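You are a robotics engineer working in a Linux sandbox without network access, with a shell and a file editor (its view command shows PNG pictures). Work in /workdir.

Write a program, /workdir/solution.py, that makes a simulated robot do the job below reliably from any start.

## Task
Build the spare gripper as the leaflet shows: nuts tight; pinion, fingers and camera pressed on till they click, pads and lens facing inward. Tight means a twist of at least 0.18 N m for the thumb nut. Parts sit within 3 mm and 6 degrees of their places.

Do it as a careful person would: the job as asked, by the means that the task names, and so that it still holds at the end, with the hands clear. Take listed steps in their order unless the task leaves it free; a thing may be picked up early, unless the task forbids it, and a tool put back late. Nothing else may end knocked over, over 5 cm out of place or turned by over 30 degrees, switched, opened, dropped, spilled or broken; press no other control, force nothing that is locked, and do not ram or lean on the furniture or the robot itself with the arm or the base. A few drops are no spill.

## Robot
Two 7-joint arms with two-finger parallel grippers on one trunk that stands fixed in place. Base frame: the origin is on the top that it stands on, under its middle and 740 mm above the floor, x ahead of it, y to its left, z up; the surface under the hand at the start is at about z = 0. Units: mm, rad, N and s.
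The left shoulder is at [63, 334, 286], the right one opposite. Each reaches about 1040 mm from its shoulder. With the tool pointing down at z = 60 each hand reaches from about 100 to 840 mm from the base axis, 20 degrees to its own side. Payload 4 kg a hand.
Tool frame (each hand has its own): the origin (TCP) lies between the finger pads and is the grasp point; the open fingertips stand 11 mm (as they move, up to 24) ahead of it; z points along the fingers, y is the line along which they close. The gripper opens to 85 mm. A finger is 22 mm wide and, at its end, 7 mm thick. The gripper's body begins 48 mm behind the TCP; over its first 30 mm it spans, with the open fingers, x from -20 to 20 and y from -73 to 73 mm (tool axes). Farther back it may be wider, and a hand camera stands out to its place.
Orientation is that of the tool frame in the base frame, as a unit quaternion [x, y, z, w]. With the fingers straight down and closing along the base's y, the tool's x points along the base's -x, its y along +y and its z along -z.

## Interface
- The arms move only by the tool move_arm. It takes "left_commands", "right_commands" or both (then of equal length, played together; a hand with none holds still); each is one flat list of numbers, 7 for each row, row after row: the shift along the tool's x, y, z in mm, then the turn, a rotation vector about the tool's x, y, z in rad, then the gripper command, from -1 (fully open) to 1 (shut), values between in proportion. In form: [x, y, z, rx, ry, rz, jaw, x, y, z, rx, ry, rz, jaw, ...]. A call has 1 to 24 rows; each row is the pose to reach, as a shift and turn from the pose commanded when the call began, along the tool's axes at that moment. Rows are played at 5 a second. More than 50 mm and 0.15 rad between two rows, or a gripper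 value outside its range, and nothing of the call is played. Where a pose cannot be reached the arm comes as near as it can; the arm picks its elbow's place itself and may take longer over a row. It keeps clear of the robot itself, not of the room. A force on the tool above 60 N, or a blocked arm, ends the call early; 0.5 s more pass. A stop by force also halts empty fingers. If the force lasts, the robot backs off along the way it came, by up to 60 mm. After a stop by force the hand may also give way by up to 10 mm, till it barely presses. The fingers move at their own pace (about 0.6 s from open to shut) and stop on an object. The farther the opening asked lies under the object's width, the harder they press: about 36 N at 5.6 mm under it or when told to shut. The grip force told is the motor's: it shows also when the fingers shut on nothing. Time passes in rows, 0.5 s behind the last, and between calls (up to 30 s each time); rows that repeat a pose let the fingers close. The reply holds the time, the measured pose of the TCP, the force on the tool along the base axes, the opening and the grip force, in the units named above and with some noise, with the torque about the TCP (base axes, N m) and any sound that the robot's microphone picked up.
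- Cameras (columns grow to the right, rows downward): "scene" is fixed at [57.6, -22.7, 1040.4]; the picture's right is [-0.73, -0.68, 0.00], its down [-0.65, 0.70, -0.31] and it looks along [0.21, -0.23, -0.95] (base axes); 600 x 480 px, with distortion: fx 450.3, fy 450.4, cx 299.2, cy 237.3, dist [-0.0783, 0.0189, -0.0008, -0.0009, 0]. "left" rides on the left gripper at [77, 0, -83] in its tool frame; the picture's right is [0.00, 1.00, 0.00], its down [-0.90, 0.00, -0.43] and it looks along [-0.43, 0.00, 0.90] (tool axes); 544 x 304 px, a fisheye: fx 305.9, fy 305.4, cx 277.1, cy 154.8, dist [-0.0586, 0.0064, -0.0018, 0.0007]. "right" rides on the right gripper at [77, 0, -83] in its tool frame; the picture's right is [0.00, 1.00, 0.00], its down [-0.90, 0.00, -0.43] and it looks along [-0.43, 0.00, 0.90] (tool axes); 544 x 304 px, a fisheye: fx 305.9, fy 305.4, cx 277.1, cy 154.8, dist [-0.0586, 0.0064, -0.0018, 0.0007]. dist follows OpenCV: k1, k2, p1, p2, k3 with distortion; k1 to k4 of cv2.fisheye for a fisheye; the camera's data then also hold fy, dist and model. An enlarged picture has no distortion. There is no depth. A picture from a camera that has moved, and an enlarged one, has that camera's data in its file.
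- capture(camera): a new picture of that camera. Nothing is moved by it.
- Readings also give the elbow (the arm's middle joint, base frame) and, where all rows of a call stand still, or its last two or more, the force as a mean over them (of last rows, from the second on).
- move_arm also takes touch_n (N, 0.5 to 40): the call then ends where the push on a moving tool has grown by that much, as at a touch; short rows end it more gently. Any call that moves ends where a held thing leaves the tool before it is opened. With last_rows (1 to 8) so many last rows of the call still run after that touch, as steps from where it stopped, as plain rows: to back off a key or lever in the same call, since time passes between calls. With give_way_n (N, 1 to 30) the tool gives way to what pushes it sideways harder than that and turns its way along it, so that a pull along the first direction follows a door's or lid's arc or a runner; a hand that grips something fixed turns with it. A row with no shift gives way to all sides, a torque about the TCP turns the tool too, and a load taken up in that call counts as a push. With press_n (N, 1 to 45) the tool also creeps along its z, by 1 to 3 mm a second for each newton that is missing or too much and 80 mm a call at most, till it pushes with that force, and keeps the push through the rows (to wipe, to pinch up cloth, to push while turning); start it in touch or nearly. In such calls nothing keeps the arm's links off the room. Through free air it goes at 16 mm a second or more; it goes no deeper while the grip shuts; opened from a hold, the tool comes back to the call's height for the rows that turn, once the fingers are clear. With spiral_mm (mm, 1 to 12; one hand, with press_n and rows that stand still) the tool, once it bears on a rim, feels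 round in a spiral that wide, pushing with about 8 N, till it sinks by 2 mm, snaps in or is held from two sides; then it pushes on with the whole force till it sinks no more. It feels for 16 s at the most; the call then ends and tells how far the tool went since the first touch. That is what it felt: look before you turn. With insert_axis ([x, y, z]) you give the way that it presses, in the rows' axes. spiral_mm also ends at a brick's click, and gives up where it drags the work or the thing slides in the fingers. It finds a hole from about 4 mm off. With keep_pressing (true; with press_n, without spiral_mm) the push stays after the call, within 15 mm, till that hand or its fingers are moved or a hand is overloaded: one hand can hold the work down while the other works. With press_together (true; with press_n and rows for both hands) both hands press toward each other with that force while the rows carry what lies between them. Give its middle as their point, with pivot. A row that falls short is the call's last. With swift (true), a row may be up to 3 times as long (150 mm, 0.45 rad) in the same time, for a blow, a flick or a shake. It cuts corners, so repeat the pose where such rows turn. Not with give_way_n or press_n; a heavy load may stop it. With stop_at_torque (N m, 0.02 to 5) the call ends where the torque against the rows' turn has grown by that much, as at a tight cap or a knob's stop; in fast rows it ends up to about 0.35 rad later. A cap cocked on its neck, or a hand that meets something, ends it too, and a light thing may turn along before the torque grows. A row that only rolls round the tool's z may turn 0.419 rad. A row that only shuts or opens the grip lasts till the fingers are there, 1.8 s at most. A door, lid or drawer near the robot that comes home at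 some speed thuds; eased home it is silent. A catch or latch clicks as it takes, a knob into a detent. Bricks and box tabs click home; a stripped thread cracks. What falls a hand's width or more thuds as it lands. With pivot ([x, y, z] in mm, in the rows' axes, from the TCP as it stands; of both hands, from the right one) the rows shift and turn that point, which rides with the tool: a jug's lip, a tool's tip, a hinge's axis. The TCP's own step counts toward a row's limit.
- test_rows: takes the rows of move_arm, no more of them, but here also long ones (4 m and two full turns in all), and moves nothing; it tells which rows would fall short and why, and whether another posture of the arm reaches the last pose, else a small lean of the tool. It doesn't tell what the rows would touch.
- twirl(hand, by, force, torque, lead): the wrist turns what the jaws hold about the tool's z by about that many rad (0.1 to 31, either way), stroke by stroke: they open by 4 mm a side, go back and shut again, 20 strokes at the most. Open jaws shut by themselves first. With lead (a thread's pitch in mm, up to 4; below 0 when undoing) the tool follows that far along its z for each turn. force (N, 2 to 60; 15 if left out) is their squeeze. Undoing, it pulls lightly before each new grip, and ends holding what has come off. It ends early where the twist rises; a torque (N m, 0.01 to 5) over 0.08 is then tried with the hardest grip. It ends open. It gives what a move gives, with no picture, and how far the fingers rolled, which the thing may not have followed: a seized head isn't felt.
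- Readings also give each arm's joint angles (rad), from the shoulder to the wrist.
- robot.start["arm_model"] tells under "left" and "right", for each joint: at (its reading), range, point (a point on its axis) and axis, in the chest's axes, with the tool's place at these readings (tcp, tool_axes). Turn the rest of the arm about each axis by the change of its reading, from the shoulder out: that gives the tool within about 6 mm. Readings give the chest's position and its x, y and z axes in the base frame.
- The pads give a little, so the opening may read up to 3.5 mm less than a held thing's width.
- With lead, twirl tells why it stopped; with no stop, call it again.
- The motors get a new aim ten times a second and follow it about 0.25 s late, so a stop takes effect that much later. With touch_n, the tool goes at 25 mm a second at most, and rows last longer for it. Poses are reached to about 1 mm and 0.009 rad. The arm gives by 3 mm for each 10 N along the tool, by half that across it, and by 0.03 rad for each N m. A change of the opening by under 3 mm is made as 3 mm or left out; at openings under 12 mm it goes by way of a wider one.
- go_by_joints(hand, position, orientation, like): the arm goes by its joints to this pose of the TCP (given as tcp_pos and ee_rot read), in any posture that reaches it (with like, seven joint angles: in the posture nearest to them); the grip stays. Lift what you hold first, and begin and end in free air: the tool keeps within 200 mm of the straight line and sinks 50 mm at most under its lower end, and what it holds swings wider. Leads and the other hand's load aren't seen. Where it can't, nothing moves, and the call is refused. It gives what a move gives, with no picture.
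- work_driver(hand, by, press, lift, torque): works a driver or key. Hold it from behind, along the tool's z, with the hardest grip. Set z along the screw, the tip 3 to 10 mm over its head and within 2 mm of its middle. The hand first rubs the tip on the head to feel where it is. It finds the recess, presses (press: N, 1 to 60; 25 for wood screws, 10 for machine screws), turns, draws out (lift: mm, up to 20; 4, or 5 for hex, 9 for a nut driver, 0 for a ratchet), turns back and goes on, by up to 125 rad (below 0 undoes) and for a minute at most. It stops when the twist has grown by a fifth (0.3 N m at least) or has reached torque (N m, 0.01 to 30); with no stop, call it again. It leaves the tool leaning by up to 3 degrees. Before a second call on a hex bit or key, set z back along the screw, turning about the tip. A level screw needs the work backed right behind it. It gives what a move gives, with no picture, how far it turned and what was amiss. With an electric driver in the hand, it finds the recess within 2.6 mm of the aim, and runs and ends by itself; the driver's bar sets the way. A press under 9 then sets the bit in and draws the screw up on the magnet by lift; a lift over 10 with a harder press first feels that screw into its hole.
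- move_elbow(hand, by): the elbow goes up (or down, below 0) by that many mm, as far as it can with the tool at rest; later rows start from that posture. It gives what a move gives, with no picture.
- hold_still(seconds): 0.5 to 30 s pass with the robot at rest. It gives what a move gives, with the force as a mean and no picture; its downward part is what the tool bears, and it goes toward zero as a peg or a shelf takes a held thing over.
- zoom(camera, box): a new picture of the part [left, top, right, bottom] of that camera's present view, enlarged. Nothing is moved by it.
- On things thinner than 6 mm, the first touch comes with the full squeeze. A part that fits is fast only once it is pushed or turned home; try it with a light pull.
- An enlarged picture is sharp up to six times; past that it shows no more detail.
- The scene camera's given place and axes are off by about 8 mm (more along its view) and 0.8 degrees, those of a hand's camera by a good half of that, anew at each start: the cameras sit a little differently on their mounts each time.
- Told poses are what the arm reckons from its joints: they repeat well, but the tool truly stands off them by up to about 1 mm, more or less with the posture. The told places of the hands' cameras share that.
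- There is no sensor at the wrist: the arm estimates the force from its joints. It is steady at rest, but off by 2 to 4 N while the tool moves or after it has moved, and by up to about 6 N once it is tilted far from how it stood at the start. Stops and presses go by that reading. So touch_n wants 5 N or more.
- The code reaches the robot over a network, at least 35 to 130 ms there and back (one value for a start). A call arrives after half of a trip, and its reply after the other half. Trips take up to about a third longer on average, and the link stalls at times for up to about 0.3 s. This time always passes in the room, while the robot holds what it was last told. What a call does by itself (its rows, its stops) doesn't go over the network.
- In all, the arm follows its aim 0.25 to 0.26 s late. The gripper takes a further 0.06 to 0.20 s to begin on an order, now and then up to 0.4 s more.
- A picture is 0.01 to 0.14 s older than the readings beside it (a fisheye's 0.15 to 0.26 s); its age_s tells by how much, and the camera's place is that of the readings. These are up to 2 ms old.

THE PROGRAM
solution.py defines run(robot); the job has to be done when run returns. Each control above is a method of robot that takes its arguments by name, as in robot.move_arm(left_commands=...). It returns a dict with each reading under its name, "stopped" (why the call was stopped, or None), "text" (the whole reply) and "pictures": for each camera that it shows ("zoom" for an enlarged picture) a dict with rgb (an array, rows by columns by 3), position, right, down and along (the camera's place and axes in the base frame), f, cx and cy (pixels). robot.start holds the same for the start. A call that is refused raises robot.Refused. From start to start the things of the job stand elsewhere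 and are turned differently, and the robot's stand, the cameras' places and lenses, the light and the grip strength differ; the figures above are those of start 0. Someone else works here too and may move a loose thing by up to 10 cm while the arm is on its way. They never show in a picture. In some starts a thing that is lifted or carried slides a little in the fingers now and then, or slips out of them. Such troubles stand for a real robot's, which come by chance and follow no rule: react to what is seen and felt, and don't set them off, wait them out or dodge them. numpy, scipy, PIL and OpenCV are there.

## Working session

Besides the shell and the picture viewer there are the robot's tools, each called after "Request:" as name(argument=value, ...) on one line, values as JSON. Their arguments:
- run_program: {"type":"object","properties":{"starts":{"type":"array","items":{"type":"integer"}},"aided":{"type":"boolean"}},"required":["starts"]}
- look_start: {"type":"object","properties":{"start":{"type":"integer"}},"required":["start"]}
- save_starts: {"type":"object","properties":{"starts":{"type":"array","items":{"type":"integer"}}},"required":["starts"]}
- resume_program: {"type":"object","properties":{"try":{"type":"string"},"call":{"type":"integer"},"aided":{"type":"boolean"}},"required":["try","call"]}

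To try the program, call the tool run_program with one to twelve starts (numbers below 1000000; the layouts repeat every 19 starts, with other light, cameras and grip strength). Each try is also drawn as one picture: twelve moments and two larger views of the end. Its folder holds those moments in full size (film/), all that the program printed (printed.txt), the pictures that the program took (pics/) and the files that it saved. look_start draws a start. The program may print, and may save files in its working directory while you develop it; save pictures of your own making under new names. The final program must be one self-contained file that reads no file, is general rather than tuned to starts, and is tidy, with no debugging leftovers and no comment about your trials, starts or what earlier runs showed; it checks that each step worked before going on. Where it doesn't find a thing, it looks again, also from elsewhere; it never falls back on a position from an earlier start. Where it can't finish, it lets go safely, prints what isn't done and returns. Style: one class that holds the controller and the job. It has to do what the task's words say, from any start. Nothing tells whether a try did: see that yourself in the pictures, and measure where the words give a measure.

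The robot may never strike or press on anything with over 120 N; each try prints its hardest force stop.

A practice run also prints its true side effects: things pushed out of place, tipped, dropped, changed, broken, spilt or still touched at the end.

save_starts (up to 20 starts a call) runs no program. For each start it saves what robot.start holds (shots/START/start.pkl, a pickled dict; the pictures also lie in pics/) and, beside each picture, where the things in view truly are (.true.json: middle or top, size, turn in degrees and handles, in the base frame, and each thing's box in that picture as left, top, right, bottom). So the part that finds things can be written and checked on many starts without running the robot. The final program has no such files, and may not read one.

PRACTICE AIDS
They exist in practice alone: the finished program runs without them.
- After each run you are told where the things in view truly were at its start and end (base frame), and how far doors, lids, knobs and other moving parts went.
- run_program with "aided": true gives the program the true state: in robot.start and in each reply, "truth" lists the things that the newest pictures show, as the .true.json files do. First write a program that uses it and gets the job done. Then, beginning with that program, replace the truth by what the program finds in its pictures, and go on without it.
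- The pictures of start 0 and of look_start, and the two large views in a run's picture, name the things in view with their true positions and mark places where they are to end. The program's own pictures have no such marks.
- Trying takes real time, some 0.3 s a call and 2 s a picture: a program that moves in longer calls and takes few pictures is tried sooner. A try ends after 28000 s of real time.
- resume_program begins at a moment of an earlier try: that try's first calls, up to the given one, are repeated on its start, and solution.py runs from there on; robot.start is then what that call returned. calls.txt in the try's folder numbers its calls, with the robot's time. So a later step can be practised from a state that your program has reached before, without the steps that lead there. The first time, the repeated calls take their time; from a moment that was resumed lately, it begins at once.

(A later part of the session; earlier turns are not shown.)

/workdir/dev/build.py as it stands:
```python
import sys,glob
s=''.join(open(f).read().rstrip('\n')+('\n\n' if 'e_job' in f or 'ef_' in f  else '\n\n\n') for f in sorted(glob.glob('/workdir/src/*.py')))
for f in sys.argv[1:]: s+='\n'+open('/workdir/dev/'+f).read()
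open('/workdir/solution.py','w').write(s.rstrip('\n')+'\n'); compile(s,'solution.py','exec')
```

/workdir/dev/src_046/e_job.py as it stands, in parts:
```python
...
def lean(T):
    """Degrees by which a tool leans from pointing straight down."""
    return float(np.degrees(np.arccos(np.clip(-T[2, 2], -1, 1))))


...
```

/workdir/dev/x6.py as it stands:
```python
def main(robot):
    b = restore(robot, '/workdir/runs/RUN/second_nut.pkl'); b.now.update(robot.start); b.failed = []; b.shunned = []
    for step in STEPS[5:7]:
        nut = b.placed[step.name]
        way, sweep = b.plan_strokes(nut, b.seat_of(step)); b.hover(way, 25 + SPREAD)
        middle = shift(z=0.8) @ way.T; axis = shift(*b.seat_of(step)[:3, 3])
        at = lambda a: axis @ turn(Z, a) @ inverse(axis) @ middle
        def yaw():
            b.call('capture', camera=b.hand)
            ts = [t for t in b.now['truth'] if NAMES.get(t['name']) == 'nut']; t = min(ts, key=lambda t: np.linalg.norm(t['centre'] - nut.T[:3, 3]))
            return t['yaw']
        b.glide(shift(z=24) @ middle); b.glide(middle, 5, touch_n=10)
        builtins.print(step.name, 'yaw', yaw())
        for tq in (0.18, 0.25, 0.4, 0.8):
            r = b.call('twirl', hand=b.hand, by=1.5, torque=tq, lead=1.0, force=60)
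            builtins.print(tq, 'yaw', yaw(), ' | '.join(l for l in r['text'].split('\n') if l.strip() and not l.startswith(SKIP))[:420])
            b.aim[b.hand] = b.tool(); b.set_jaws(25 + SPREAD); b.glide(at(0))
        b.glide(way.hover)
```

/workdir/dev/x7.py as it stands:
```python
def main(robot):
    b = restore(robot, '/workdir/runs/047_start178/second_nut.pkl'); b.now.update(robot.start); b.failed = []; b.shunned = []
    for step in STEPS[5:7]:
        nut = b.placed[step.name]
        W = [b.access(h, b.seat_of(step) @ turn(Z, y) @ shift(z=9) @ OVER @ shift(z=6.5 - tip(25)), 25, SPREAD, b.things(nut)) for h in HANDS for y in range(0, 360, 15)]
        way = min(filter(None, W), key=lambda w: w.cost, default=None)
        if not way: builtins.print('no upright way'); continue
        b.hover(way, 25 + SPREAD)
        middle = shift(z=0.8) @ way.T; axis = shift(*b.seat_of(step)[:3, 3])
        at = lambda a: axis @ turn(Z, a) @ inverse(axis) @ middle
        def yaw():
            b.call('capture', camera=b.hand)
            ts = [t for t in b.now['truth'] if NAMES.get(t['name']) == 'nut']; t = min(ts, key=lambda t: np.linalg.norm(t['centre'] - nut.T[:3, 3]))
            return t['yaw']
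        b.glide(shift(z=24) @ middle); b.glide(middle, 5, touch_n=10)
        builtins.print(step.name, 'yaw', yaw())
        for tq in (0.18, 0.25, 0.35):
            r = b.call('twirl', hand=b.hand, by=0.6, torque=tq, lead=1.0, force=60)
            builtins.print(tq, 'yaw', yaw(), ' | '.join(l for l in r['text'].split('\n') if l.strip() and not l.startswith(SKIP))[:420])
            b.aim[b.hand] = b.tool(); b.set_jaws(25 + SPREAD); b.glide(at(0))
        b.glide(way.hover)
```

Request:
resume_program(try="047_start178", call=650, aided=true)

```text
start 178: the program ran to its end; ended at 1418 s after 22 calls; force stops 0; side effects: none; picture: runs/050_start178/film.png
truly, at the start (base frame, mm): servo motor middle [317.0, -442.0, 29.0], turned 40.0 degrees; toothed rack middle [364.0, -247.0, 16.0], turned 148.0 degrees; toothed rack middle [225.0, -258.0, 22.0], turned -118.0 degrees; slotted cover middle [284.0, -625.0, 21.0], turned -89.0 degrees; camera bracket middle [207.0, -660.0, 47.0], turned -90.0 degrees; thumb nut middle [107.0, -229.0, 14.0], turned 151.0 degrees; gripper finger middle [3.0, -472.0, 10.0], turned 2.0 degrees; thumb nut middle [429.0, -118.0, 8.0], turned 94.0 degrees; gripper finger middle [370.0, -585.0, 10.0], turned 126.0 degrees; brass pinion middle [378.0, -450.0, 5.0], turned -160.0 degrees; wrist camera middle [195.0, -776.0, 15.0], turned -124.0 degrees; stand leaflet middle [641.0, 200.0, 133.0], turned -90.0 degrees; gripper housing middle [199.0, -420.0, 47.0], turned -90.0 degrees; small peg board middle [212.0, -59.0, 79.0], turned 180.0 degrees; hexagon plug middle [251.0, -12.0, 18.0], turned -90.0 degrees; hexagon plug middle [251.0, 48.0, 18.0], turned -90.0 degrees
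truly, at the end (base frame, mm): servo motor middle [187.0, -420.0, 47.0], turned -90.0 degrees; toothed rack middle [178.0, -420.0, 78.0], turned -90.0 degrees; toothed rack middle [195.0, -420.0, 78.0], turned 90.0 degrees; slotted cover middle [187.0, -419.0, 75.0], turned -90.0 degrees; camera bracket middle [207.0, -660.0, 47.0], turned -90.0 degrees; thumb nut middle [187.0, -494.0, 85.0], turned 63.0 degrees; gripper finger middle [3.0, -472.0, 10.0], turned 2.0 degrees; thumb nut middle [187.0, -346.0, 85.0], turned 60.0 degrees; gripper finger middle [370.0, -585.0, 10.0], turned 126.0 degrees; wrist camera middle [195.0, -776.0, 15.0], turned -124.0 degrees; gripper housing middle [199.0, -420.0, 47.0], turned -90.0 degrees; small peg board middle [212.0, -59.0, 79.0], turned 180.0 degrees; hexagon plug middle [161.0, -12.0, 18.0], turned -90.0 degrees; hexagon plug middle [251.0, -12.0, 18.0], turned -90.0 degrees; gripper leaflet middle [535.0, -546.0, 133.0], turned -84.0 degrees; hexagon plug middle [161.0, 48.0, 18.0], turned -90.0 degrees
no upright way
second nut yaw 64.0
0.18 yaw 63.0 fingers rolled: 0.0 | strokes: 2 | stopped: the twist at the wrist rose to the torque asked for
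0.25 yaw 63.0 fingers rolled: 0.017 | strokes: 2 | stopped: the twist at the wrist rose to the torque asked for
0.35 yaw 60.0 fingers rolled: 0.593 | strokes: 2
```

```bash
cd /workdir; python - <<'E'
s=open('dev/x6.py').read().replace("by=1.5","by=0.35").replace("(0.18, 0.25, 0.4, 0.8)","(0.18, 0.25, 0.35)").replace("STEPS[5:7]","STEPS[5:6]").replace("'yaw', yaw())\n        for","'lean', lean(way.T), 'yaw', yaw())\n        for")
open('dev/x7.py','w').write(s.replace('RUN','047_start178'))
E
python dev/build.py devrun.py x7.py
```

```text
(no output)
```

Request:
resume_program(try="047_start178", call=650, aided=true)

```text
start 178: the program ran to its end; ended at 1412 s after 21 calls; force stops 0; side effects: none; picture: runs/051_start178/film.png
truly, at the start (base frame, mm): servo motor middle [317.0, -442.0, 29.0], turned 40.0 degrees; toothed rack middle [364.0, -247.0, 16.0], turned 148.0 degrees; toothed rack middle [225.0, -258.0, 22.0], turned -118.0 degrees; slotted cover middle [284.0, -625.0, 21.0], turned -89.0 degrees; camera bracket middle [207.0, -660.0, 47.0], turned -90.0 degrees; thumb nut middle [107.0, -229.0, 14.0], turned 151.0 degrees; gripper finger middle [3.0, -472.0, 10.0], turned 2.0 degrees; thumb nut middle [429.0, -118.0, 8.0], turned 94.0 degrees; gripper finger middle [370.0, -585.0, 10.0], turned 126.0 degrees; brass pinion middle [378.0, -450.0, 5.0], turned -160.0 degrees; wrist camera middle [195.0, -776.0, 15.0], turned -124.0 degrees; stand leaflet middle [641.0, 200.0, 133.0], turned -90.0 degrees; gripper housing middle [199.0, -420.0, 47.0], turned -90.0 degrees; small peg board middle [212.0, -59.0, 79.0], turned 180.0 degrees; hexagon plug middle [251.0, -12.0, 18.0], turned -90.0 degrees; hexagon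 plug middle [251.0, 48.0, 18.0], turned -90.0 degrees
truly, at the end (base frame, mm): servo motor middle [187.0, -420.0, 47.0], turned -90.0 degrees; toothed rack middle [178.0, -420.0, 78.0], turned -90.0 degrees; toothed rack middle [195.0, -420.0, 78.0], turned 90.0 degrees; slotted cover middle [187.0, -419.0, 75.0], turned -90.0 degrees; camera bracket middle [207.0, -660.0, 47.0], turned -90.0 degrees; thumb nut middle [187.0, -494.0, 85.0], turned 63.0 degrees; gripper finger middle [3.0, -472.0, 10.0], turned 2.0 degrees; thumb nut middle [187.0, -346.0, 85.0], turned 64.0 degrees; gripper finger middle [370.0, -585.0, 10.0], turned 126.0 degrees; wrist camera middle [195.0, -776.0, 15.0], turned -124.0 degrees; gripper housing middle [199.0, -420.0, 47.0], turned -90.0 degrees; gripper leaflet middle [535.0, -546.0, 133.0], turned -84.0 degrees; stand gusset middle [262.0, 465.0, 59.0], turned -90.0 degrees; stand upright middle [210.0, 354.0, 13.0], turned -90.0 degrees; stand upright middle [215.0, 413.0, 13.0], turned -90.0 degrees; small peg board middle [212.0, -59.0, 79.0], turned 180.0 degrees
first nut lean 11.974572579302176 yaw 63.0
0.18 yaw 63.0 fingers rolled: 0.017 | strokes: 2 | stopped: the twist at the wrist rose to the torque asked for
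0.25 yaw 63.0 fingers rolled: 0.209 | strokes: 2 | stopped: the twist at the wrist rose to the torque asked for
0.35 yaw 63.0 fingers rolled: 0.349 | strokes: 1
```

```bash
cd /workdir; python dev/build.py; md5sum solution.py dev/clean_046.py
```

```text
ea83fd033d0f331beeef3cc0e406875d  solution.py
ea83fd033d0f331beeef3cc0e406875d  dev/clean_046.py
```

Request:
run_program(starts=[500011,500012,500013,500014,500015,500016,500017,731245,90817,264003,845120,999331])

```text
start 500011: the program ran to its end; ended at 1648 s after 857 calls; force stops 0; side effects: none; picture: runs/052_start500011/film.png
truly, at the start (base frame, mm): servo motor middle [317.0, -442.0, 29.0], turned 40.0 degrees; toothed rack middle [364.0, -247.0, 16.0], turned 148.0 degrees; toothed rack middle [225.0, -258.0, 22.0], turned -118.0 degrees; slotted cover middle [284.0, -625.0, 21.0], turned -89.0 degrees; camera bracket middle [207.0, -660.0, 47.0], turned -90.0 degrees; thumb nut middle [107.0, -229.0, 14.0], turned 151.0 degrees; gripper finger middle [3.0, -472.0, 10.0], turned 2.0 degrees; thumb nut middle [429.0, -118.0, 8.0], turned 94.0 degrees; gripper finger middle [370.0, -585.0, 10.0], turned 126.0 degrees; brass pinion middle [378.0, -450.0, 5.0], turned -160.0 degrees; wrist camera middle [195.0, -776.0, 15.0], turned -124.0 degrees; gripper leaflet middle [535.0, -546.0, 133.0], turned -84.0 degrees; small peg board middle [212.0, -59.0, 79.0], turned 180.0 degrees; hexagon plug middle [251.0, -12.0, 18.0], turned -90.0 degrees; gripper housing middle [199.0, -420.0, 47.0], turned -90.0 degrees; hexagon plug middle [251.0, 48.0, 18.0], turned -90.0 degrees
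truly, at the end (base frame, mm): servo motor middle [187.0, -420.0, 47.0], turned -90.0 degrees; toothed rack middle [196.0, -421.0, 78.0], turned 90.0 degrees; toothed rack middle [178.0, -421.0, 78.0], turned -90.0 degrees; slotted cover middle [187.0, -421.0, 75.0], turned -90.0 degrees; camera bracket middle [247.0, -420.0, 59.0], turned -90.0 degrees; thumb nut middle [187.0, -346.0, 85.0], turned 122.0 degrees; gripper finger middle [188.0, -454.0, 112.0], turned 90.0 degrees; thumb nut middle [187.0, -494.0, 85.0], turned 59.0 degrees; gripper finger middle [187.0, -387.0, 112.0], turned -90.0 degrees; wrist camera middle [245.0, -420.0, 101.0], turned -90.0 degrees; stand gusset middle [262.0, 465.0, 59.0], turned -90.0 degrees; stand upright middle [210.0, 354.0, 13.0], turned -90.0 degrees; stand upright middle [215.0, 413.0, 13.0], turned -90.0 degrees; stand foot middle [196.0, 200.0, 21.0], turned -90.0 degrees
second rack: the jaws did not close on the rack as planned
second rack: the rack is not where it was
first finger: the right arm did not come to its posture (stopped: stopped (right hand): the held thing left the tool; the commanded pose is now the measured one)
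The gripper is built.

start 500012: the program ran to its end; ended at 1408 s after 790 calls; force stops 0; side effects: none; picture: runs/052_start500012/film.png
truly, at the start (base frame, mm): servo motor middle [436.0, 28.0, 23.0], turned 92.0 degrees; toothed rack middle [411.0, -234.0, 16.0], turned -66.0 degrees; toothed rack middle [350.0, -46.0, 22.0], turned 88.0 degrees; slotted cover middle [324.0, -274.0, 21.0], turned -91.0 degrees; camera bracket middle [257.0, -310.0, 47.0], turned -90.0 degrees; thumb nut middle [412.0, -47.0, 8.0], turned -117.0 degrees; gripper finger middle [67.0, -213.0, 10.0], turned 167.0 degrees; thumb nut middle [143.0, 57.0, 11.0], turned 125.0 degrees; gripper finger middle [41.0, -109.0, 10.0], turned -24.0 degrees; brass pinion middle [175.0, 223.0, 10.0], turned -5.0 degrees; wrist camera middle [121.0, -162.0, 15.0], turned -64.0 degrees; gripper leaflet middle [594.0, 23.0, 133.0], turned -98.0 degrees; gripper housing middle [249.0, -70.0, 47.0], turned -90.0 degrees
truly, at the end (base frame, mm): servo motor middle [237.0, -69.0, 47.0], turned 90.0 degrees; toothed rack middle [229.0, -70.0, 78.0], turned -90.0 degrees; slotted cover middle [237.0, -70.0, 75.0], turned -90.0 degrees; camera bracket middle [297.0, -70.0, 59.0], turned -90.0 degrees; thumb nut middle [237.0, -144.0, 85.0], turned -148.0 degrees; gripper finger middle [237.0, -36.0, 112.0], turned -89.0 degrees; thumb nut middle [237.0, 4.0, 85.0], turned 122.0 degrees; gripper finger middle [237.0, -104.0, 112.0], turned 90.0 degrees; wrist camera middle [294.0, -70.0, 101.0], turned -90.0 degrees; small peg board middle [262.0, 291.0, 79.0], turned 180.0 degrees; stand foot middle [246.0, 550.0, 21.0], turned -90.0 degrees; hexagon plug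 middle [211.0, 398.0, 18.0], turned -90.0 degrees; hexagon plug middle [301.0, 398.0, 18.0], turned -90.0 degrees; hexagon plug middle [211.0, 338.0, 18.0], turned -90.0 degrees; hexagon plug middle [301.0, 338.0, 18.0], turned -90.0 degrees
The gripper is built.

start 500013: the program ran to its end; ended at 1541 s after 799 calls; force stops 0; side effects: none; picture: runs/052_start500013/film.png
truly, at the start (base frame, mm): servo motor middle [256.0, 198.0, 23.0], turned -152.0 degrees; toothed rack middle [457.0, 13.0, 16.0], turned -40.0 degrees; toothed rack middle [155.0, 206.0, 19.0], turned 106.0 degrees; slotted cover middle [422.0, -158.0, 21.0], turned -45.0 degrees; camera bracket middle [401.0, -250.0, 47.0], turned -45.0 degrees; thumb nut middle [91.0, -161.0, 8.0], turned -52.0 degrees; gripper finger middle [339.0, 47.0, 10.0], turned -113.0 degrees; thumb nut middle [98.0, 38.0, 14.0], turned 46.0 degrees; gripper finger middle [545.0, -97.0, 10.0], turned 50.0 degrees; brass pinion middle [-28.0, 87.0, 8.0], turned -69.0 degrees; wrist camera middle [527.0, -279.0, 15.0], turned -48.0 degrees; gripper leaflet middle [476.0, 211.0, 133.0], turned -41.0 degrees; gripper housing middle [226.0, -85.0, 47.0], turned -45.0 degrees
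truly, at the end (base frame, mm): servo motor middle [218.0, -94.0, 47.0], turned 135.0 degrees; toothed rack middle [210.0, -99.0, 78.0], turned -45.0 degrees; toothed rack middle [223.0, -88.0, 78.0], turned 135.0 degrees; slotted cover middle [217.0, -93.0, 75.0], turned -45.0 degrees; camera bracket middle [259.0, -51.0, 59.0], turned -45.0 degrees; thumb nut middle [165.0, -42.0, 85.0], turned -77.0 degrees; gripper finger middle [241.0, -118.0, 112.0], turned 135.0 degrees; thumb nut middle [269.0, -146.0, 85.0], turned 14.0 degrees; gripper finger middle [192.0, -69.0, 112.0], turned -45.0 degrees; wrist camera middle [258.0, -53.0, 101.0], turned -45.0 degrees; stand leaflet middle [100.0, 665.0, 133.0], turned -45.0 degrees
The gripper is built.

start 500014: the program ran to its end; ended at 5259 s after 2429 calls; force stops 0; side effects: none; picture: runs/052_start500014/film.png
truly, at the start (base frame, mm): servo motor middle [256.0, 54.0, 23.0], turned -147.0 degrees; toothed rack middle [24.0, -101.0, 21.0], turned 37.0 degrees; toothed rack middle [133.0, 122.0, 22.0], turned 51.0 degrees; slotted cover middle [434.0, -236.0, 21.0], turned -45.0 degrees; camera bracket middle [401.0, -320.0, 47.0], turned -45.0 degrees; thumb nut middle [-32.0, -197.0, 8.0], turned -104.0 degrees; gripper finger middle [200.0, -263.0, 16.0], turned 4.0 degrees; thumb nut middle [62.0, -242.0, 8.0], turned -139.0 degrees; gripper finger middle [361.0, -367.0, 16.0], turned 89.0 degrees; brass pinion middle [-66.0, -58.0, 5.0], turned 69.0 degrees; wrist camera middle [309.0, -98.0, 21.0], turned -84.0 degrees; gripper leaflet middle [445.0, 88.0, 133.0], turned -42.0 degrees; gripper housing middle [226.0, -156.0, 47.0], turned -45.0 degrees
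truly, at the end (base frame, mm): servo motor middle [217.0, -165.0, 47.0], turned 135.0 degrees; toothed rack middle [222.0, -159.0, 78.0], turned 135.0 degrees; slotted cover middle [218.0, -165.0, 75.0], turned -45.0 degrees; camera bracket middle [401.0, -320.0, 47.0], turned -45.0 degrees; thumb nut middle [269.0, -217.0, 85.0], turned -136.0 degrees; gripper finger middle [193.0, -140.0, 112.0], turned -45.0 degrees; thumb nut middle [165.0, -112.0, 85.0], turned 163.0 degrees; gripper finger middle [864.0, -320.0, 9.0], turned 138.0 degrees; wrist camera middle [309.0, -98.0, 21.0], turned -84.0 degrees; stand leaflet middle [100.0, 594.0, 133.0], turned -45.0 degrees
second finger: the right arm did not come to its posture (stopped: stopped (right hand): the held thing left the tool; the commanded pose is now the measured one)
second finger: no finger was found
second finger: no finger was found
second finger: no finger was found
second finger: no finger was found
second finger: no finger was found
second finger: no finger was found
second finger: no finger was found
second finger: no finger was found
second finger: no finger was found
second finger: no finger was found
second finger: no finger was found
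Not done: second finger, bracket, camera

start 500015: the program ran to its end; ended at 1359 s after 744 calls; force stops 0; side effects: none; picture: runs/052_start500015/film.png
truly, at the start (base frame, mm): servo motor middle [172.0, -207.0, 27.0], turned -147.0 degrees; toothed rack middle [10.0, -216.0, 16.0], turned 132.0 degrees; toothed rack middle [271.0, -222.0, 20.0], turned -173.0 degrees; slotted cover middle [287.0, -710.0, 21.0], turned -90.0 degrees; camera bracket middle [207.0, -760.0, 47.0], turned -90.0 degrees; thumb nut middle [43.0, -435.0, 8.0], turned 123.0 degrees; gripper finger middle [31.0, -557.0, 10.0], turned -90.0 degrees; thumb nut middle [-32.0, -459.0, 8.0], turned 100.0 degrees; gripper finger middle [321.0, -551.0, 15.0], turned 95.0 degrees; brass pinion middle [387.0, -425.0, 5.0], turned 113.0 degrees; wrist camera middle [334.0, -480.0, 19.0], turned 130.0 degrees; stand leaflet middle [641.0, 100.0, 133.0], turned -90.0 degrees; gripper housing middle [199.0, -520.0, 47.0], turned -90.0 degrees; hexagon plug middle [251.0, -52.0, 18.0], turned -90.0 degrees; hexagon plug middle [251.0, -112.0, 18.0], turned -90.0 degrees; small peg board middle [212.0, -159.0, 79.0], turned 180.0 degrees
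truly, at the end (base frame, mm): servo motor middle [188.0, -520.0, 47.0], turned -90.0 degrees; toothed rack middle [179.0, -520.0, 78.0], turned -90.0 degrees; toothed rack middle [195.0, -521.0, 78.0], turned 90.0 degrees; slotted cover middle [188.0, -521.0, 75.0], turned -90.0 degrees; camera bracket middle [247.0, -520.0, 59.0], turned -90.0 degrees; thumb nut middle [187.0, -594.0, 85.0], turned 88.0 degrees; gripper finger middle [187.0, -486.0, 112.0], turned -89.0 degrees; thumb nut middle [187.0, -446.0, 85.0], turned 115.0 degrees; gripper finger middle [187.0, -554.0, 112.0], turned 90.0 degrees; brass pinion middle [188.0, -520.0, 67.0], turned 101.0 degrees; wrist camera middle [244.0, -520.0, 101.0], turned -90.0 degrees; stand gusset middle [262.0, 365.0, 59.0], turned -90.0 degrees; stand gusset middle [152.0, 365.0, 59.0], turned -90.0 degrees; stand upright middle [215.0, 313.0, 13.0], turned -90.0 degrees; stand upright middle [210.0, 254.0, 13.0], turned -90.0 degrees
The gripper is built.

start 500016: the program ran to its end; ended at 1547 s after 853 calls; force stops 0; side effects: none; picture: runs/052_start500016/film.png
truly, at the start (base frame, mm): servo motor middle [399.0, 107.0, 23.0], turned -62.0 degrees; toothed rack middle [124.0, -3.0, 22.0], turned 73.0 degrees; toothed rack middle [223.0, -283.0, 16.0], turned 30.0 degrees; slotted cover middle [460.0, 37.0, 21.0], turned 0.0 degrees; camera bracket middle [510.0, -43.0, 47.0], turned 0.0 degrees; thumb nut middle [23.0, 186.0, 8.0], turned 140.0 degrees; gripper finger middle [601.0, -104.0, 10.0], turned 4.0 degrees; thumb nut middle [20.0, -125.0, 14.0], turned 27.0 degrees; gripper finger middle [325.0, -257.0, 10.0], turned -3.0 degrees; brass pinion middle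 [-51.0, -106.0, 8.0], turned 35.0 degrees; wrist camera middle [408.0, -249.0, 15.0], turned -168.0 degrees; gripper leaflet middle [406.0, 261.0, 133.0], turned -4.0 degrees; gripper housing middle [270.0, -51.0, 47.0], turned 0.0 degrees
truly, at the end (base frame, mm): servo motor middle [270.0, -63.0, 47.0], turned 0.0 degrees; toothed rack middle [270.0, -55.0, 78.0], turned -179.0 degrees; toothed rack middle [269.0, -71.0, 78.0], turned 0.0 degrees; slotted cover middle [271.0, -63.0, 75.0], turned 0.0 degrees; camera bracket middle [270.0, -3.0, 59.0], turned 0.0 degrees; thumb nut middle [344.0, -63.0, 85.0], turned 59.0 degrees; gripper finger middle [303.0, -63.0, 112.0], turned -179.0 degrees; thumb nut middle [196.0, -63.0, 85.0], turned -15.0 degrees; gripper finger middle [235.0, -63.0, 112.0], turned 0.0 degrees; wrist camera middle [270.0, -6.0, 101.0], turned 1.0 degrees; gripper leaflet middle [406.0, 261.0, 133.0], turned -4.0 degrees
pinion: the pinion did not come up with the hand
camera: the right arm did not come to its posture (stopped: stopped (right hand): the held thing left the tool; the commanded pose is now the measured one)
The gripper is built.

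start 500017: the program ran to its end; ended at 1362 s after 800 calls; force stops 0; side effects: none; picture: runs/052_start500017/film.png
truly, at the start (base frame, mm): servo motor middle [145.0, 149.0, 29.0], turned -123.0 degrees; toothed rack middle [305.0, 50.0, 16.0], turned -61.0 degrees; toothed rack middle [53.0, -136.0, 16.0], turned -76.0 degrees; slotted cover middle [422.0, -158.0, 21.0], turned -45.0 degrees; camera bracket middle [401.0, -250.0, 47.0], turned -45.0 degrees; thumb nut middle [-7.0, -178.0, 8.0], turned -104.0 degrees; gripper finger middle [338.0, -197.0, 16.0], turned 82.0 degrees; thumb nut middle [67.0, 47.0, 14.0], turned -15.0 degrees; gripper finger middle [190.0, -281.0, 10.0], turned 42.0 degrees; brass pinion middle [104.0, 8.0, 11.0], turned 81.0 degrees; wrist camera middle [266.0, -339.0, 15.0], turned 134.0 degrees; gripper leaflet middle [527.0, 116.0, 133.0], turned -52.0 degrees; gripper housing middle [226.0, -85.0, 47.0], turned -45.0 degrees
truly, at the end (base frame, mm): servo motor middle [217.0, -94.0, 47.0], turned -45.0 degrees; toothed rack middle [211.0, -100.0, 78.0], turned -45.0 degrees; slotted cover middle [217.0, -94.0, 75.0], turned -45.0 degrees; camera bracket middle [260.0, -52.0, 59.0], turned -45.0 degrees; thumb nut middle [269.0, -146.0, 85.0], turned -134.0 degrees; gripper finger middle [193.0, -70.0, 112.0], turned -45.0 degrees; thumb nut middle [165.0, -42.0, 85.0], turned -45.0 degrees; gripper finger middle [241.0, -118.0, 112.0], turned 135.0 degrees; wrist camera middle [258.0, -54.0, 101.0], turned -45.0 degrees; stand leaflet middle [99.0, 665.0, 133.0], turned -45.0 degrees
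first rack: the rack is not where it was
The gripper is built.

start 731245: the program ran to its end; ended at 1571 s after 849 calls; force stops 0; side effects: none; picture: runs/052_start731245/film.png
truly, at the start (base frame, mm): servo motor middle [172.0, -207.0, 27.0], turned -147.0 degrees; toothed rack middle [10.0, -216.0, 16.0], turned 132.0 degrees; toothed rack middle [271.0, -222.0, 20.0], turned -173.0 degrees; slotted cover middle [287.0, -710.0, 21.0], turned -90.0 degrees; camera bracket middle [207.0, -760.0, 47.0], turned -90.0 degrees; thumb nut middle [43.0, -435.0, 8.0], turned 123.0 degrees; gripper finger middle [31.0, -557.0, 10.0], turned -90.0 degrees; thumb nut middle [-32.0, -459.0, 8.0], turned 100.0 degrees; gripper finger middle [321.0, -551.0, 15.0], turned 95.0 degrees; brass pinion middle [387.0, -425.0, 5.0], turned 113.0 degrees; wrist camera middle [334.0, -480.0, 19.0], turned 130.0 degrees; stand leaflet middle [641.0, 100.0, 133.0], turned -90.0 degrees; gripper housing middle [199.0, -520.0, 47.0], turned -90.0 degrees; small peg board middle [212.0, -159.0, 79.0], turned 180.0 degrees; hexagon plug middle [251.0, -52.0, 18.0], turned -90.0 degrees; hexagon plug middle [251.0, -112.0, 18.0], turned -90.0 degrees
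truly, at the end (base frame, mm): servo motor middle [187.0, -519.0, 47.0], turned -90.0 degrees; toothed rack middle [196.0, -522.0, 78.0], turned 90.0 degrees; toothed rack middle [179.0, -519.0, 78.0], turned -90.0 degrees; slotted cover middle [188.0, -521.0, 75.0], turned -90.0 degrees; camera bracket middle [247.0, -520.0, 59.0], turned -90.0 degrees; thumb nut middle [187.0, -594.0, 85.0], turned 89.0 degrees; gripper finger middle [187.0, -486.0, 112.0], turned -90.0 degrees; thumb nut middle [187.0, -446.0, 85.0], turned 121.0 degrees; gripper finger middle [188.0, -555.0, 112.0], turned 90.0 degrees; brass pinion middle [187.0, -519.0, 67.0], turned 100.0 degrees; wrist camera middle [244.0, -520.0, 101.0], turned -90.0 degrees; stand gusset middle [262.0, 365.0, 59.0], turned -90.0 degrees; stand gusset middle [152.0, 365.0, 59.0], turned -90.0 degrees; stand upright middle [215.0, 313.0, 13.0], turned -90.0 degrees; stand upright middle [210.0, 254.0, 13.0], turned -90.0 degrees
motor: the motor did not come up with the hand
The gripper is built.

start 90817: the program ran to its end; ended at 1441 s after 817 calls; force stops 0; side effects: none; picture: runs/052_start90817/film.png
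truly, at the start (base frame, mm): servo motor middle [440.0, -65.0, 23.0], turned 64.0 degrees; toothed rack middle [254.0, 111.0, 22.0], turned 64.0 degrees; toothed rack middle [438.0, 151.0, 16.0], turned -132.0 degrees; slotted cover middle [337.0, -260.0, 21.0], turned -90.0 degrees; camera bracket middle [257.0, -310.0, 47.0], turned -90.0 degrees; thumb nut middle [122.0, 13.0, 8.0], turned -18.0 degrees; gripper finger middle [132.0, -129.0, 14.0], turned -63.0 degrees; thumb nut middle [408.0, 274.0, 8.0], turned -81.0 degrees; gripper finger middle [211.0, -257.0, 16.0], turned 70.0 degrees; brass pinion middle [472.0, 49.0, 5.0], turned -170.0 degrees; wrist camera middle [173.0, -434.0, 15.0], turned -165.0 degrees; gripper leaflet middle [625.0, -18.0, 133.0], turned -89.0 degrees; gripper housing middle [249.0, -70.0, 47.0], turned -90.0 degrees
truly, at the end (base frame, mm): servo motor middle [237.0, -69.0, 47.0], turned 90.0 degrees; toothed rack middle [245.0, -71.0, 78.0], turned 90.0 degrees; slotted cover middle [238.0, -70.0, 75.0], turned -90.0 degrees; camera bracket middle [297.0, -70.0, 59.0], turned -90.0 degrees; thumb nut middle [237.0, 4.0, 85.0], turned -28.0 degrees; gripper finger middle [237.0, -105.0, 112.0], turned 90.0 degrees; thumb nut middle [237.0, -144.0, 85.0], turned -117.0 degrees; gripper finger middle [238.0, -36.0, 112.0], turned -90.0 degrees; wrist camera middle [295.0, -70.0, 101.0], turned -91.0 degrees; small peg board middle [262.0, 291.0, 79.0], turned 180.0 degrees; stand foot middle [246.0, 550.0, 21.0], turned -90.0 degrees; hexagon plug middle [211.0, 398.0, 18.0], turned -90.0 degrees; hexagon plug middle [301.0, 398.0, 18.0], turned -90.0 degrees; hexagon plug middle [211.0, 338.0, 18.0], turned -90.0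 degrees; hexagon plug middle [301.0, 338.0, 18.0], turned -90.0 degrees
first nut: the jaws did not close on the nut as planned
The gripper is built.

start 264003: the program ran to its end; ended at 1882 s after 979 calls; force stops 0; side effects: none; picture: runs/052_start264003/film.png
truly, at the start (base frame, mm): servo motor middle [254.0, 83.0, 23.0], turned 162.0 degrees; toothed rack middle [154.0, 119.0, 19.0], turned -12.0 degrees; toothed rack middle [66.0, 179.0, 22.0], turned 13.0 degrees; slotted cover middle [351.0, -176.0, 21.0], turned -49.0 degrees; camera bracket middle [330.0, -250.0, 47.0], turned -45.0 degrees; thumb nut middle [88.0, 79.0, 14.0], turned 133.0 degrees; gripper finger middle [422.0, -60.0, 10.0], turned -173.0 degrees; thumb nut middle [-125.0, -22.0, 8.0], turned 145.0 degrees; gripper finger middle [203.0, 2.0, 16.0], turned -152.0 degrees; brass pinion middle [-51.0, 136.0, 7.0], turned -68.0 degrees; wrist camera middle [198.0, -252.0, 21.0], turned -86.0 degrees; gripper leaflet middle [519.0, 134.0, 133.0], turned -41.0 degrees
truly, at the end (base frame, mm): servo motor middle [146.0, -94.0, 47.0], turned 135.0 degrees; toothed rack middle [140.0, -101.0, 78.0], turned -45.0 degrees; slotted cover middle [147.0, -94.0, 75.0], turned -45.0 degrees; camera bracket middle [189.0, -52.0, 59.0], turned -45.0 degrees; thumb nut middle [199.0, -146.0, 85.0], turned 80.0 degrees; gripper finger middle [122.0, -71.0, 112.0], turned -46.0 degrees; thumb nut middle [94.0, -42.0, 85.0], turned 109.0 degrees; gripper finger middle [170.0, -118.0, 112.0], turned 135.0 degrees; wrist camera middle [187.0, -54.0, 101.0], turned -45.0 degrees; stand foot middle [-286.0, 351.0, 21.0], turned -45.0 degrees; stand leaflet middle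 [29.0, 665.0, 133.0], turned -45.0 degrees
first nut: the nut is not where it was
first finger: the right arm did not come to its posture (stopped: stopped (right hand): the held thing left the tool; the commanded pose is now the measured one)
second finger: the right arm did not come to its posture (stopped: stopped (right hand): the held thing left the tool; the commanded pose is now the measured one)
The gripper is built.

start 845120: the program ran to its end; ended at 1541 s after 852 calls; force stops 0; side effects: none; picture: runs/052_start845120/film.png
truly, at the start (base frame, mm): servo motor middle [138.0, -155.0, 26.0], turned -90.0 degrees; toothed rack middle [440.0, -404.0, 16.0], turned -98.0 degrees; toothed rack middle [387.0, -90.0, 20.0], turned 56.0 degrees; slotted cover middle [337.0, -360.0, 21.0], turned -90.0 degrees; camera bracket middle [257.0, -410.0, 47.0], turned -90.0 degrees; thumb nut middle [101.0, 81.0, 8.0], turned -44.0 degrees; gripper finger middle [191.0, -482.0, 13.0], turned -150.0 degrees; thumb nut middle [69.0, -137.0, 8.0], turned -160.0 degrees; gripper finger middle [265.0, -324.0, 16.0], turned 143.0 degrees; brass pinion middle [378.0, 61.0, 9.0], turned 134.0 degrees; wrist camera middle [424.0, -261.0, 15.0], turned -161.0 degrees; gripper leaflet middle [586.0, -92.0, 133.0], turned -97.0 degrees; small peg board middle [262.0, 191.0, 79.0], turned 180.0 degrees; gripper housing middle [249.0, -170.0, 47.0], turned -90.0 degrees; hexagon plug middle [301.0, 238.0, 18.0], turned -90.0 degrees
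truly, at the end (base frame, mm): servo motor middle [237.0, -170.0, 47.0], turned -90.0 degrees; toothed rack middle [245.0, -170.0, 78.0], turned 90.0 degrees; slotted cover middle [238.0, -171.0, 75.0], turned -90.0 degrees; camera bracket middle [297.0, -170.0, 59.0], turned -90.0 degrees; thumb nut middle [237.0, -96.0, 85.0], turned -59.0 degrees; gripper finger middle [237.0, -135.0, 112.0], turned -90.0 degrees; thumb nut middle [237.0, -244.0, 85.0], turned -176.0 degrees; gripper finger middle [237.0, -203.0, 112.0], turned 90.0 degrees; wrist camera middle [294.0, -170.0, 101.0], turned -90.0 degrees; stand foot middle [246.0, 450.0, 21.0], turned -90.0 degrees; small peg board middle [262.0, 191.0, 79.0], turned 180.0 degrees; hexagon plug middle [301.0, 298.0, 18.0], turned -90.0 degrees; hexagon plug middle [301.0, 238.0, 18.0], turned -90.0 degrees; hexagon plug middle [211.0, 298.0, 18.0], turned -90.0 degrees
motor: the motor is not where it was
The gripper is built.

start 999331: the program ran to its end; ended at 1454 s after 771 calls; force stops 0; side effects: none; picture: runs/052_start999331/film.png
truly, at the start (base frame, mm): servo motor middle [317.0, -442.0, 29.0], turned 40.0 degrees; toothed rack middle [364.0, -247.0, 16.0], turned 148.0 degrees; toothed rack middle [225.0, -258.0, 22.0], turned -118.0 degrees; slotted cover middle [284.0, -625.0, 21.0], turned -89.0 degrees; camera bracket middle [207.0, -660.0, 47.0], turned -90.0 degrees; thumb nut middle [107.0, -229.0, 14.0], turned 151.0 degrees; gripper finger middle [3.0, -472.0, 10.0], turned 2.0 degrees; thumb nut middle [429.0, -118.0, 8.0], turned 94.0 degrees; gripper finger middle [370.0, -585.0, 10.0], turned 126.0 degrees; brass pinion middle [378.0, -450.0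, 5.0], turned -160.0 degrees; wrist camera middle [195.0, -776.0, 15.0], turned -124.0 degrees; gripper leaflet middle [535.0, -546.0, 133.0], turned -84.0 degrees; stand leaflet middle [641.0, 200.0, 133.0], turned -90.0 degrees; small peg board middle [212.0, -59.0, 79.0], turned 180.0 degrees; gripper housing middle [199.0, -420.0, 47.0], turned -90.0 degrees; hexagon plug middle [251.0, -12.0, 18.0], turned -90.0 degrees
truly, at the end (base frame, mm): servo motor middle [187.0, -420.0, 47.0], turned -90.0 degrees; toothed rack middle [195.0, -419.0, 78.0], turned 91.0 degrees; toothed rack middle [178.0, -419.0, 78.0], turned -90.0 degrees; slotted cover middle [187.0, -420.0, 75.0], turned -90.0 degrees; camera bracket middle [247.0, -420.0, 59.0], turned -90.0 degrees; thumb nut middle [187.0, -494.0, 85.0], turned 94.0 degrees; gripper finger middle [187.0, -385.0, 112.0], turned -90.0 degrees; thumb nut middle [187.0, -346.0, 85.0], turned 61.0 degrees; gripper finger middle [187.0, -453.0, 112.0], turned 90.0 degrees; wrist camera middle [245.0, -420.0, 101.0], turned -90.0 degrees; stand gusset middle [262.0, 465.0, 59.0], turned -90.0 degrees; stand upright middle [210.0, 354.0, 13.0], turned -90.0 degrees; stand upright middle [215.0, 413.0, 13.0], turned -90.0 degrees; stand foot middle [196.0, 200.0, 21.0], turned -90.0 degrees
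pinion: the pinion is not where it was
The gripper is built.
```

View /workdir/runs/052_start500014/film.png

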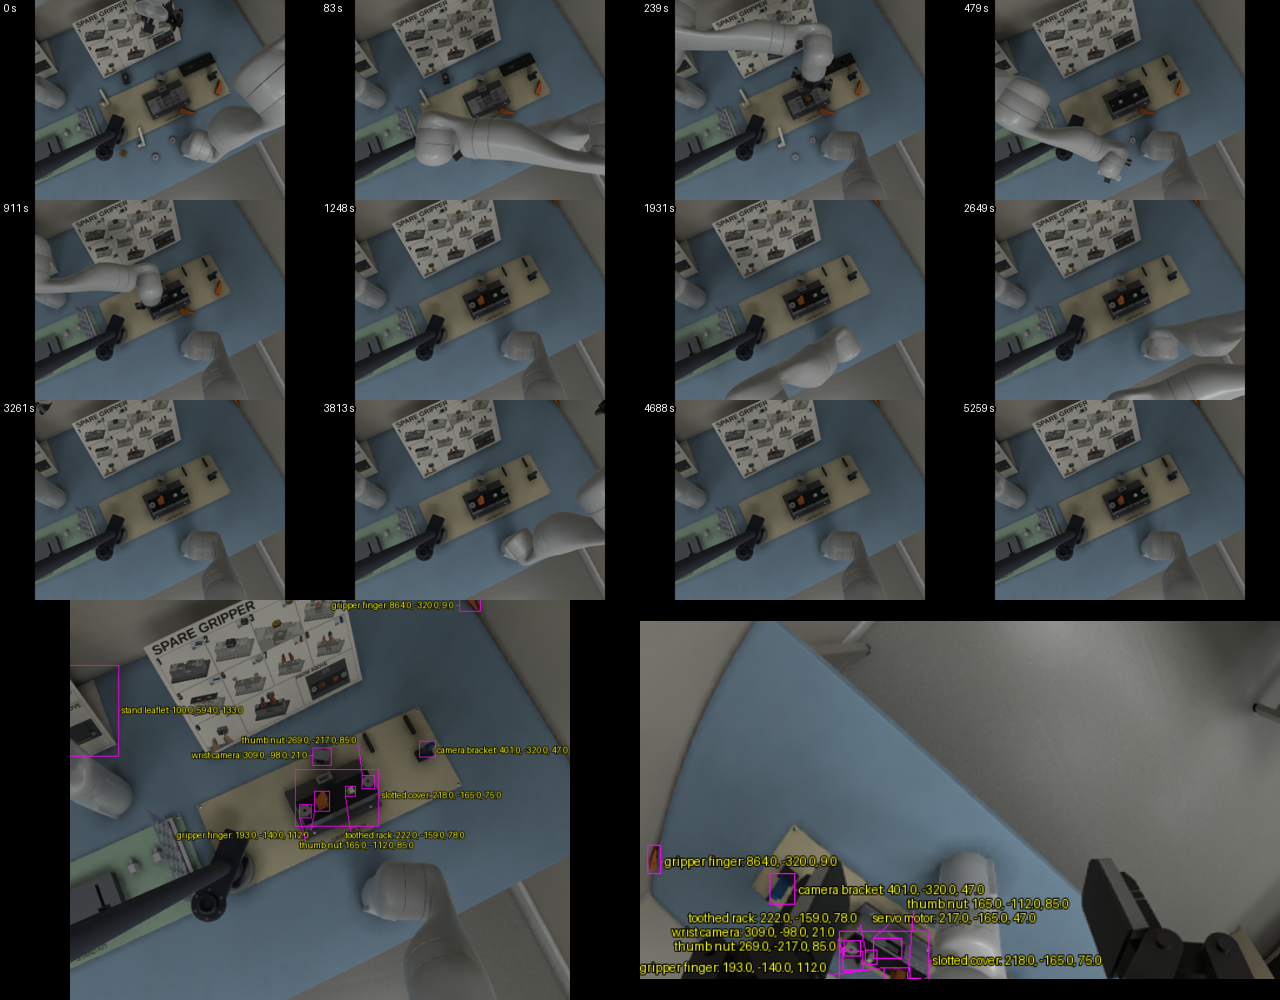

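```bash
cd /workdir; cd runs/052_start500014; ls pics | wc -l; ls pics | sed -n '560,566p'; sed -n '590,700p' calls.txt | awk '{printf "%s:%s:%s ", $1,$2,substr($4,1,5)}'; echo; cat pics/$(ls pics | grep json | sed -n 150p) | head -c 700
```

```text
1080
193_zoom.png
1942_right.json
1942_right.png
1948_left.json
1948_left.png
1955_right.json
1955_right.png
590:1093.4:captu 591:1093.6:zoom 592:1093.7:zoom 593:1093.8:test_ 594:1095.2:move_ 595:1097.0:move_ 596:1099.2:move_ 597:1100.6:move_ 598:1101.8:move_ 599:1103.7:go_by 600:1104.9:move_ 601:1105.0:test_ 602:1106.3:move_ 603:1107.8:move_ 604:1109.6:move_ 605:1110.8:move_ 606:1112.1:move_ 607:1112.9:move_ 608:1114.6:go_by 609:1115.7:hold_ 610:1115.8:zoom 611:1119.1:go_by 612:1120.2:hold_ 613:1120.3:zoom 614:1124.5:go_by 615:1125.5:hold_ 616:1125.6:zoom 617:1127.3:go_by 618:1129.9:go_by 619:1131.0:hold_ 620:1131.0:zoom 621:1166.8:go_by 622:1168.5:go_by 623:1169.9:move_ 624:1170.0:test_ 625:1171.0:move_ 626:1171.1:zoom 627:1171.9:move_ 628:1174.9:move_ 629:1176.1:move_ 630:1177.7:move_ 631:1179.3:move_ 632:1179.4:zoom 633:1181.2:go_by 634:1185.5:go_by 635:1185.6:test_ 636:1186.7:hold_ 637:1186.8:zoom 638:1187.3:test_ 639:1188.9:move_ 640:1190.3:move_ 641:1191.5:move_ 642:1192.9:move_ 643:1194.4:go_by 644:1195.5:hold_ 645:1195.6:zoom 646:1199.4:go_by 647:1200.5:hold_ 648:1200.6:zoom 649:1208.7:go_by 650:1210.3:go_by 651:1211.3:move_ 652:1211.4:test_ 653:1212.3:move_ 654:1212.4:zoom 655:1213.2:move_ 656:1216.2:move_ 657:1217.4:move_ 658:1218.8:move_ 659:1220.4:move_ 660:1220.5:zoom 661:1223.5:go_by 662:1225.8:go_by 663:1226.9:hold_ 664:1228.7:move_ 665:1234.5:go_by 666:1235.7:move_ 667:1236.8:hold_ 668:1236.8:zoom 669:1240.8:go_by 670:1241.6:move_ 671:1242.7:hold_ 672:1242.8:zoom 673:1245.7:go_by 674:1248.4:go_by 675:1250.7:go_by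 676:1254.3:go_by 677:1258.5:go_by 678:1259.3:move_ 679:1260.4:hold_ 680:1260.5:zoom 681:1263.5:go_by 682:1264.3:move_ 683:1265.4:hold_ 684:1265.5:zoom 685:1269.8:go_by 686:1270.8:hold_ 687:1270.9:captu 688:1272.9:go_by 689:1274.0:hold_ 690:1274.1:captu 691:1277.2:go_by 692:1279.5:go_by 693:1284.9:go_by 694:1287.0:go_by 695:1290.1:go_by 696:1292.5:go_by 697:1293.6:hold_ 698:1293.7:captu 699:1293.8:zoom 700:1300.3:go_by 
{"position": [-57.7, -169.9, 238.1], "right": [-0.9974, -0.071, 0.0003], "down": [-0.0474, 0.6692, 0.7415], "along": [-0.0528, 0.7396, -0.671], "f": 1121.2, "cx": 276.3, "cy": 62.9, "age_s": 0.179}
```

```bash
cd /workdir && md5sum solution.py dev/clean_046.py && wc -l solution.py && python -m py_compile solution.py && echo compiled && grep -nE "open\(|pickle|imwrite|\.save\(|truth|np\.load|imread" solution.py; grep -nE "^class |^def " solution.py; awk 'length>120' solution.py | wc -l; grep -nE "print\(" solution.py; ls; ls -d tries/* runs/* 2>/dev/null | tail -5
```

```text
ea83fd033d0f331beeef3cc0e406875d  solution.py
ea83fd033d0f331beeef3cc0e406875d  dev/clean_046.py
2201 solution.py
compiled
19:def unit(v):
23:def pose(position=(0, 0, 0), rotation=np.eye(3)):
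29:def shift(x=0.0, y=0.0, z=0.0):
33:def turn(axis, degrees):
37:def twist(step):
42:def twist_of(T):
46:def apply(T, points):
50:def angle(a, b):
55:def gap(A, B):
61:def heading(T):
65:def aligning(a, b):
75:def slab(x0, x1, y0, y1, z):
79:def box(x0, x1, y0, y1, z0, z1, top=0.0, foot=0.0, steep=1.0):
88:def lathe(levels, x=0.0, y=0.0, sides=16):
94:def disc(r, z0, z1, x=0.0, y=0.0, sides=16):
98:def shape(solids):
123:def crown(form, depth):
128:def cast(form, origin, rays):
142:def first_hit(things, eye, toward):
149:def clearance(form, T, points, enough):
161:def apart(form, T, things, enough=6.0):
178:def moved(T, solids):
182:def doubled(solids):
187:def hold(centre, across, width, depths, skews=(0,), spare=False):
194:def kind(name, solids, holds, alike=(np.eye(4),), body=None, floors=(3,), slides=False):
213:def wheel(count, height):
281:def rests(name):
297:def spins(kind):
302:def nearest_alike(kind, T, wanted):
307:def step(name, part, seat, entry, caught, on=None, button=None, thread=0.0):
343:def tip(width):
348:def pad_solids(width):
355:def hand_shape(width):
378:def make_view(picture, mount=np.eye(4)):
389:def project(view, points):
402:def within(view, pixels, margin=0.0):
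406:def sample(image, pixels):
411:def hidden(view, points, blinds):
425:def outline(form, T, view, blinds=(), spacing=7.0):
452:def find_edges(view, marks, T, reach):
469:def match(found, moved, spread):
477:def fit_edges(form, views, place, start, stiffness, schedule, blinds=()):
525:def fit_pose(form, T, views, slack, schedule, blinds=()):
543:def edge_maps(view, reach):
555:def edge_scores(view, maps, marks, T, shifts):
564:def fit_mount(sights):
578:def fit_grip(kind, view, grip, slack):
599:def find_grip(kind, view, grip):
626:def inset(rectangle, x, y):
631:def bluest(view):
637:def tones_at(view, points):
644:def find_bench(views):
664:def find_housing(view, frame, blinds):
676:def find_leaflet(views, frame):
691:def shadow_mask(view, blinds):
703:def differences(view, earlier, distance):
711:def top_view(view, frame, centre, half, cell, height=3.0):
732:def table_tone(top, earlier):
742:def painted(top, paints):
748:def blobs(top, cell):
761:def match_outlines(kind, poses, views, tops, frame):
793:def distinct(kind, guesses, degrees, count):
802:def merit(fit):
807:def recognise(kind, views, frame, near, spread, blinds):
857:def tumbled(kind, view, near):
872:def fit_depth(kind, T, eye, views, blinds):
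902:def make_arm(model, chest):
922:def link_poses(arm, q):
933:def tool_poses(arm, q):
937:def ball_centres(arm, q):
942:def three_angles(R, sign):
948:def postures(arm, T):
970:def leeway(arm, q):
975:def elbow_turn(arm, q):
982:def unlike(arm, q, other):
987:def strain(arm, q):
995:def chain(start, rings):
1008:def grips(name):
1024:def lean(T):
1029:def upward(T):
1034:def lean_cost(T, weight):
1038:def among(thing, things):
1042:def clash(a, b):
1047:def upright(kind, T):
1070:class GripperBuilder:
2200:def run(robot):
0
2188:                print(f"{name}: {trouble}")
2197:        print("Not done: " + ", ".join(left) if left else "The gripper is built.")
__pycache__
dev
pics
runs
shots
solution.py
src
start0
runs/052_start500017
runs/052_start731245
runs/052_start845120
runs/052_start90817
runs/052_start999331
```

```bash
cd /workdir && grep -nE "#|\"\"\"" solution.py | grep -iE "start [0-9]|trial|earlier run|layout|try [0-9]|debug|todo" ; echo "---"; sed -n 1,60p solution.py
```

```text
---
"""Builds the spare gripper: finds the parts with the hand cameras and fits them in the leaflet's order."""
import itertools
import re
from functools import lru_cache
from types import SimpleNamespace as Record

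import cv2
import numpy as np
from numpy.linalg import inv as inverse
from scipy import ndimage
from scipy.spatial import ConvexHull, cKDTree
from scipy.spatial.transform import Rotation

X, Y, Z = np.eye(3)


# ---------------------------------------------------------------- poses (4 x 4 matrices, mm)

def unit(v):
    return v / np.maximum(np.linalg.norm(v, axis=-1, keepdims=True), 1e-12)


def pose(position=(0, 0, 0), rotation=np.eye(3)):
    T = np.eye(4)
    T[:3, :3], T[:3, 3] = rotation, position
    return T


def shift(x=0.0, y=0.0, z=0.0):
    return pose((x, y, z))


def turn(axis, degrees):
    return pose(rotation=Rotation.from_rotvec(np.radians(degrees) * unit(np.asarray(axis, float))).as_matrix())


def twist(step):
    """The pose given by a shift and a rotation vector."""
    return pose(step[:3], Rotation.from_rotvec(step[3:6]).as_matrix())


def twist_of(T):
    return np.r_[T[:3, 3], Rotation.from_matrix(T[:3, :3]).as_rotvec()]


def apply(T, points):
    return np.asarray(points, float) @ T[:3, :3].T + T[:3, 3]


def angle(a, b):
    """Degrees between two directions."""
    return float(np.degrees(np.arccos(np.clip(unit(a) @ unit(b), -1, 1))))


def gap(A, B):
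    """Distance (mm) and angle (degrees) between two poses."""
    step = twist_of(inverse(A) @ B)
    return np.linalg.norm(step[:3]), np.degrees(np.linalg.norm(step[3:]))
```

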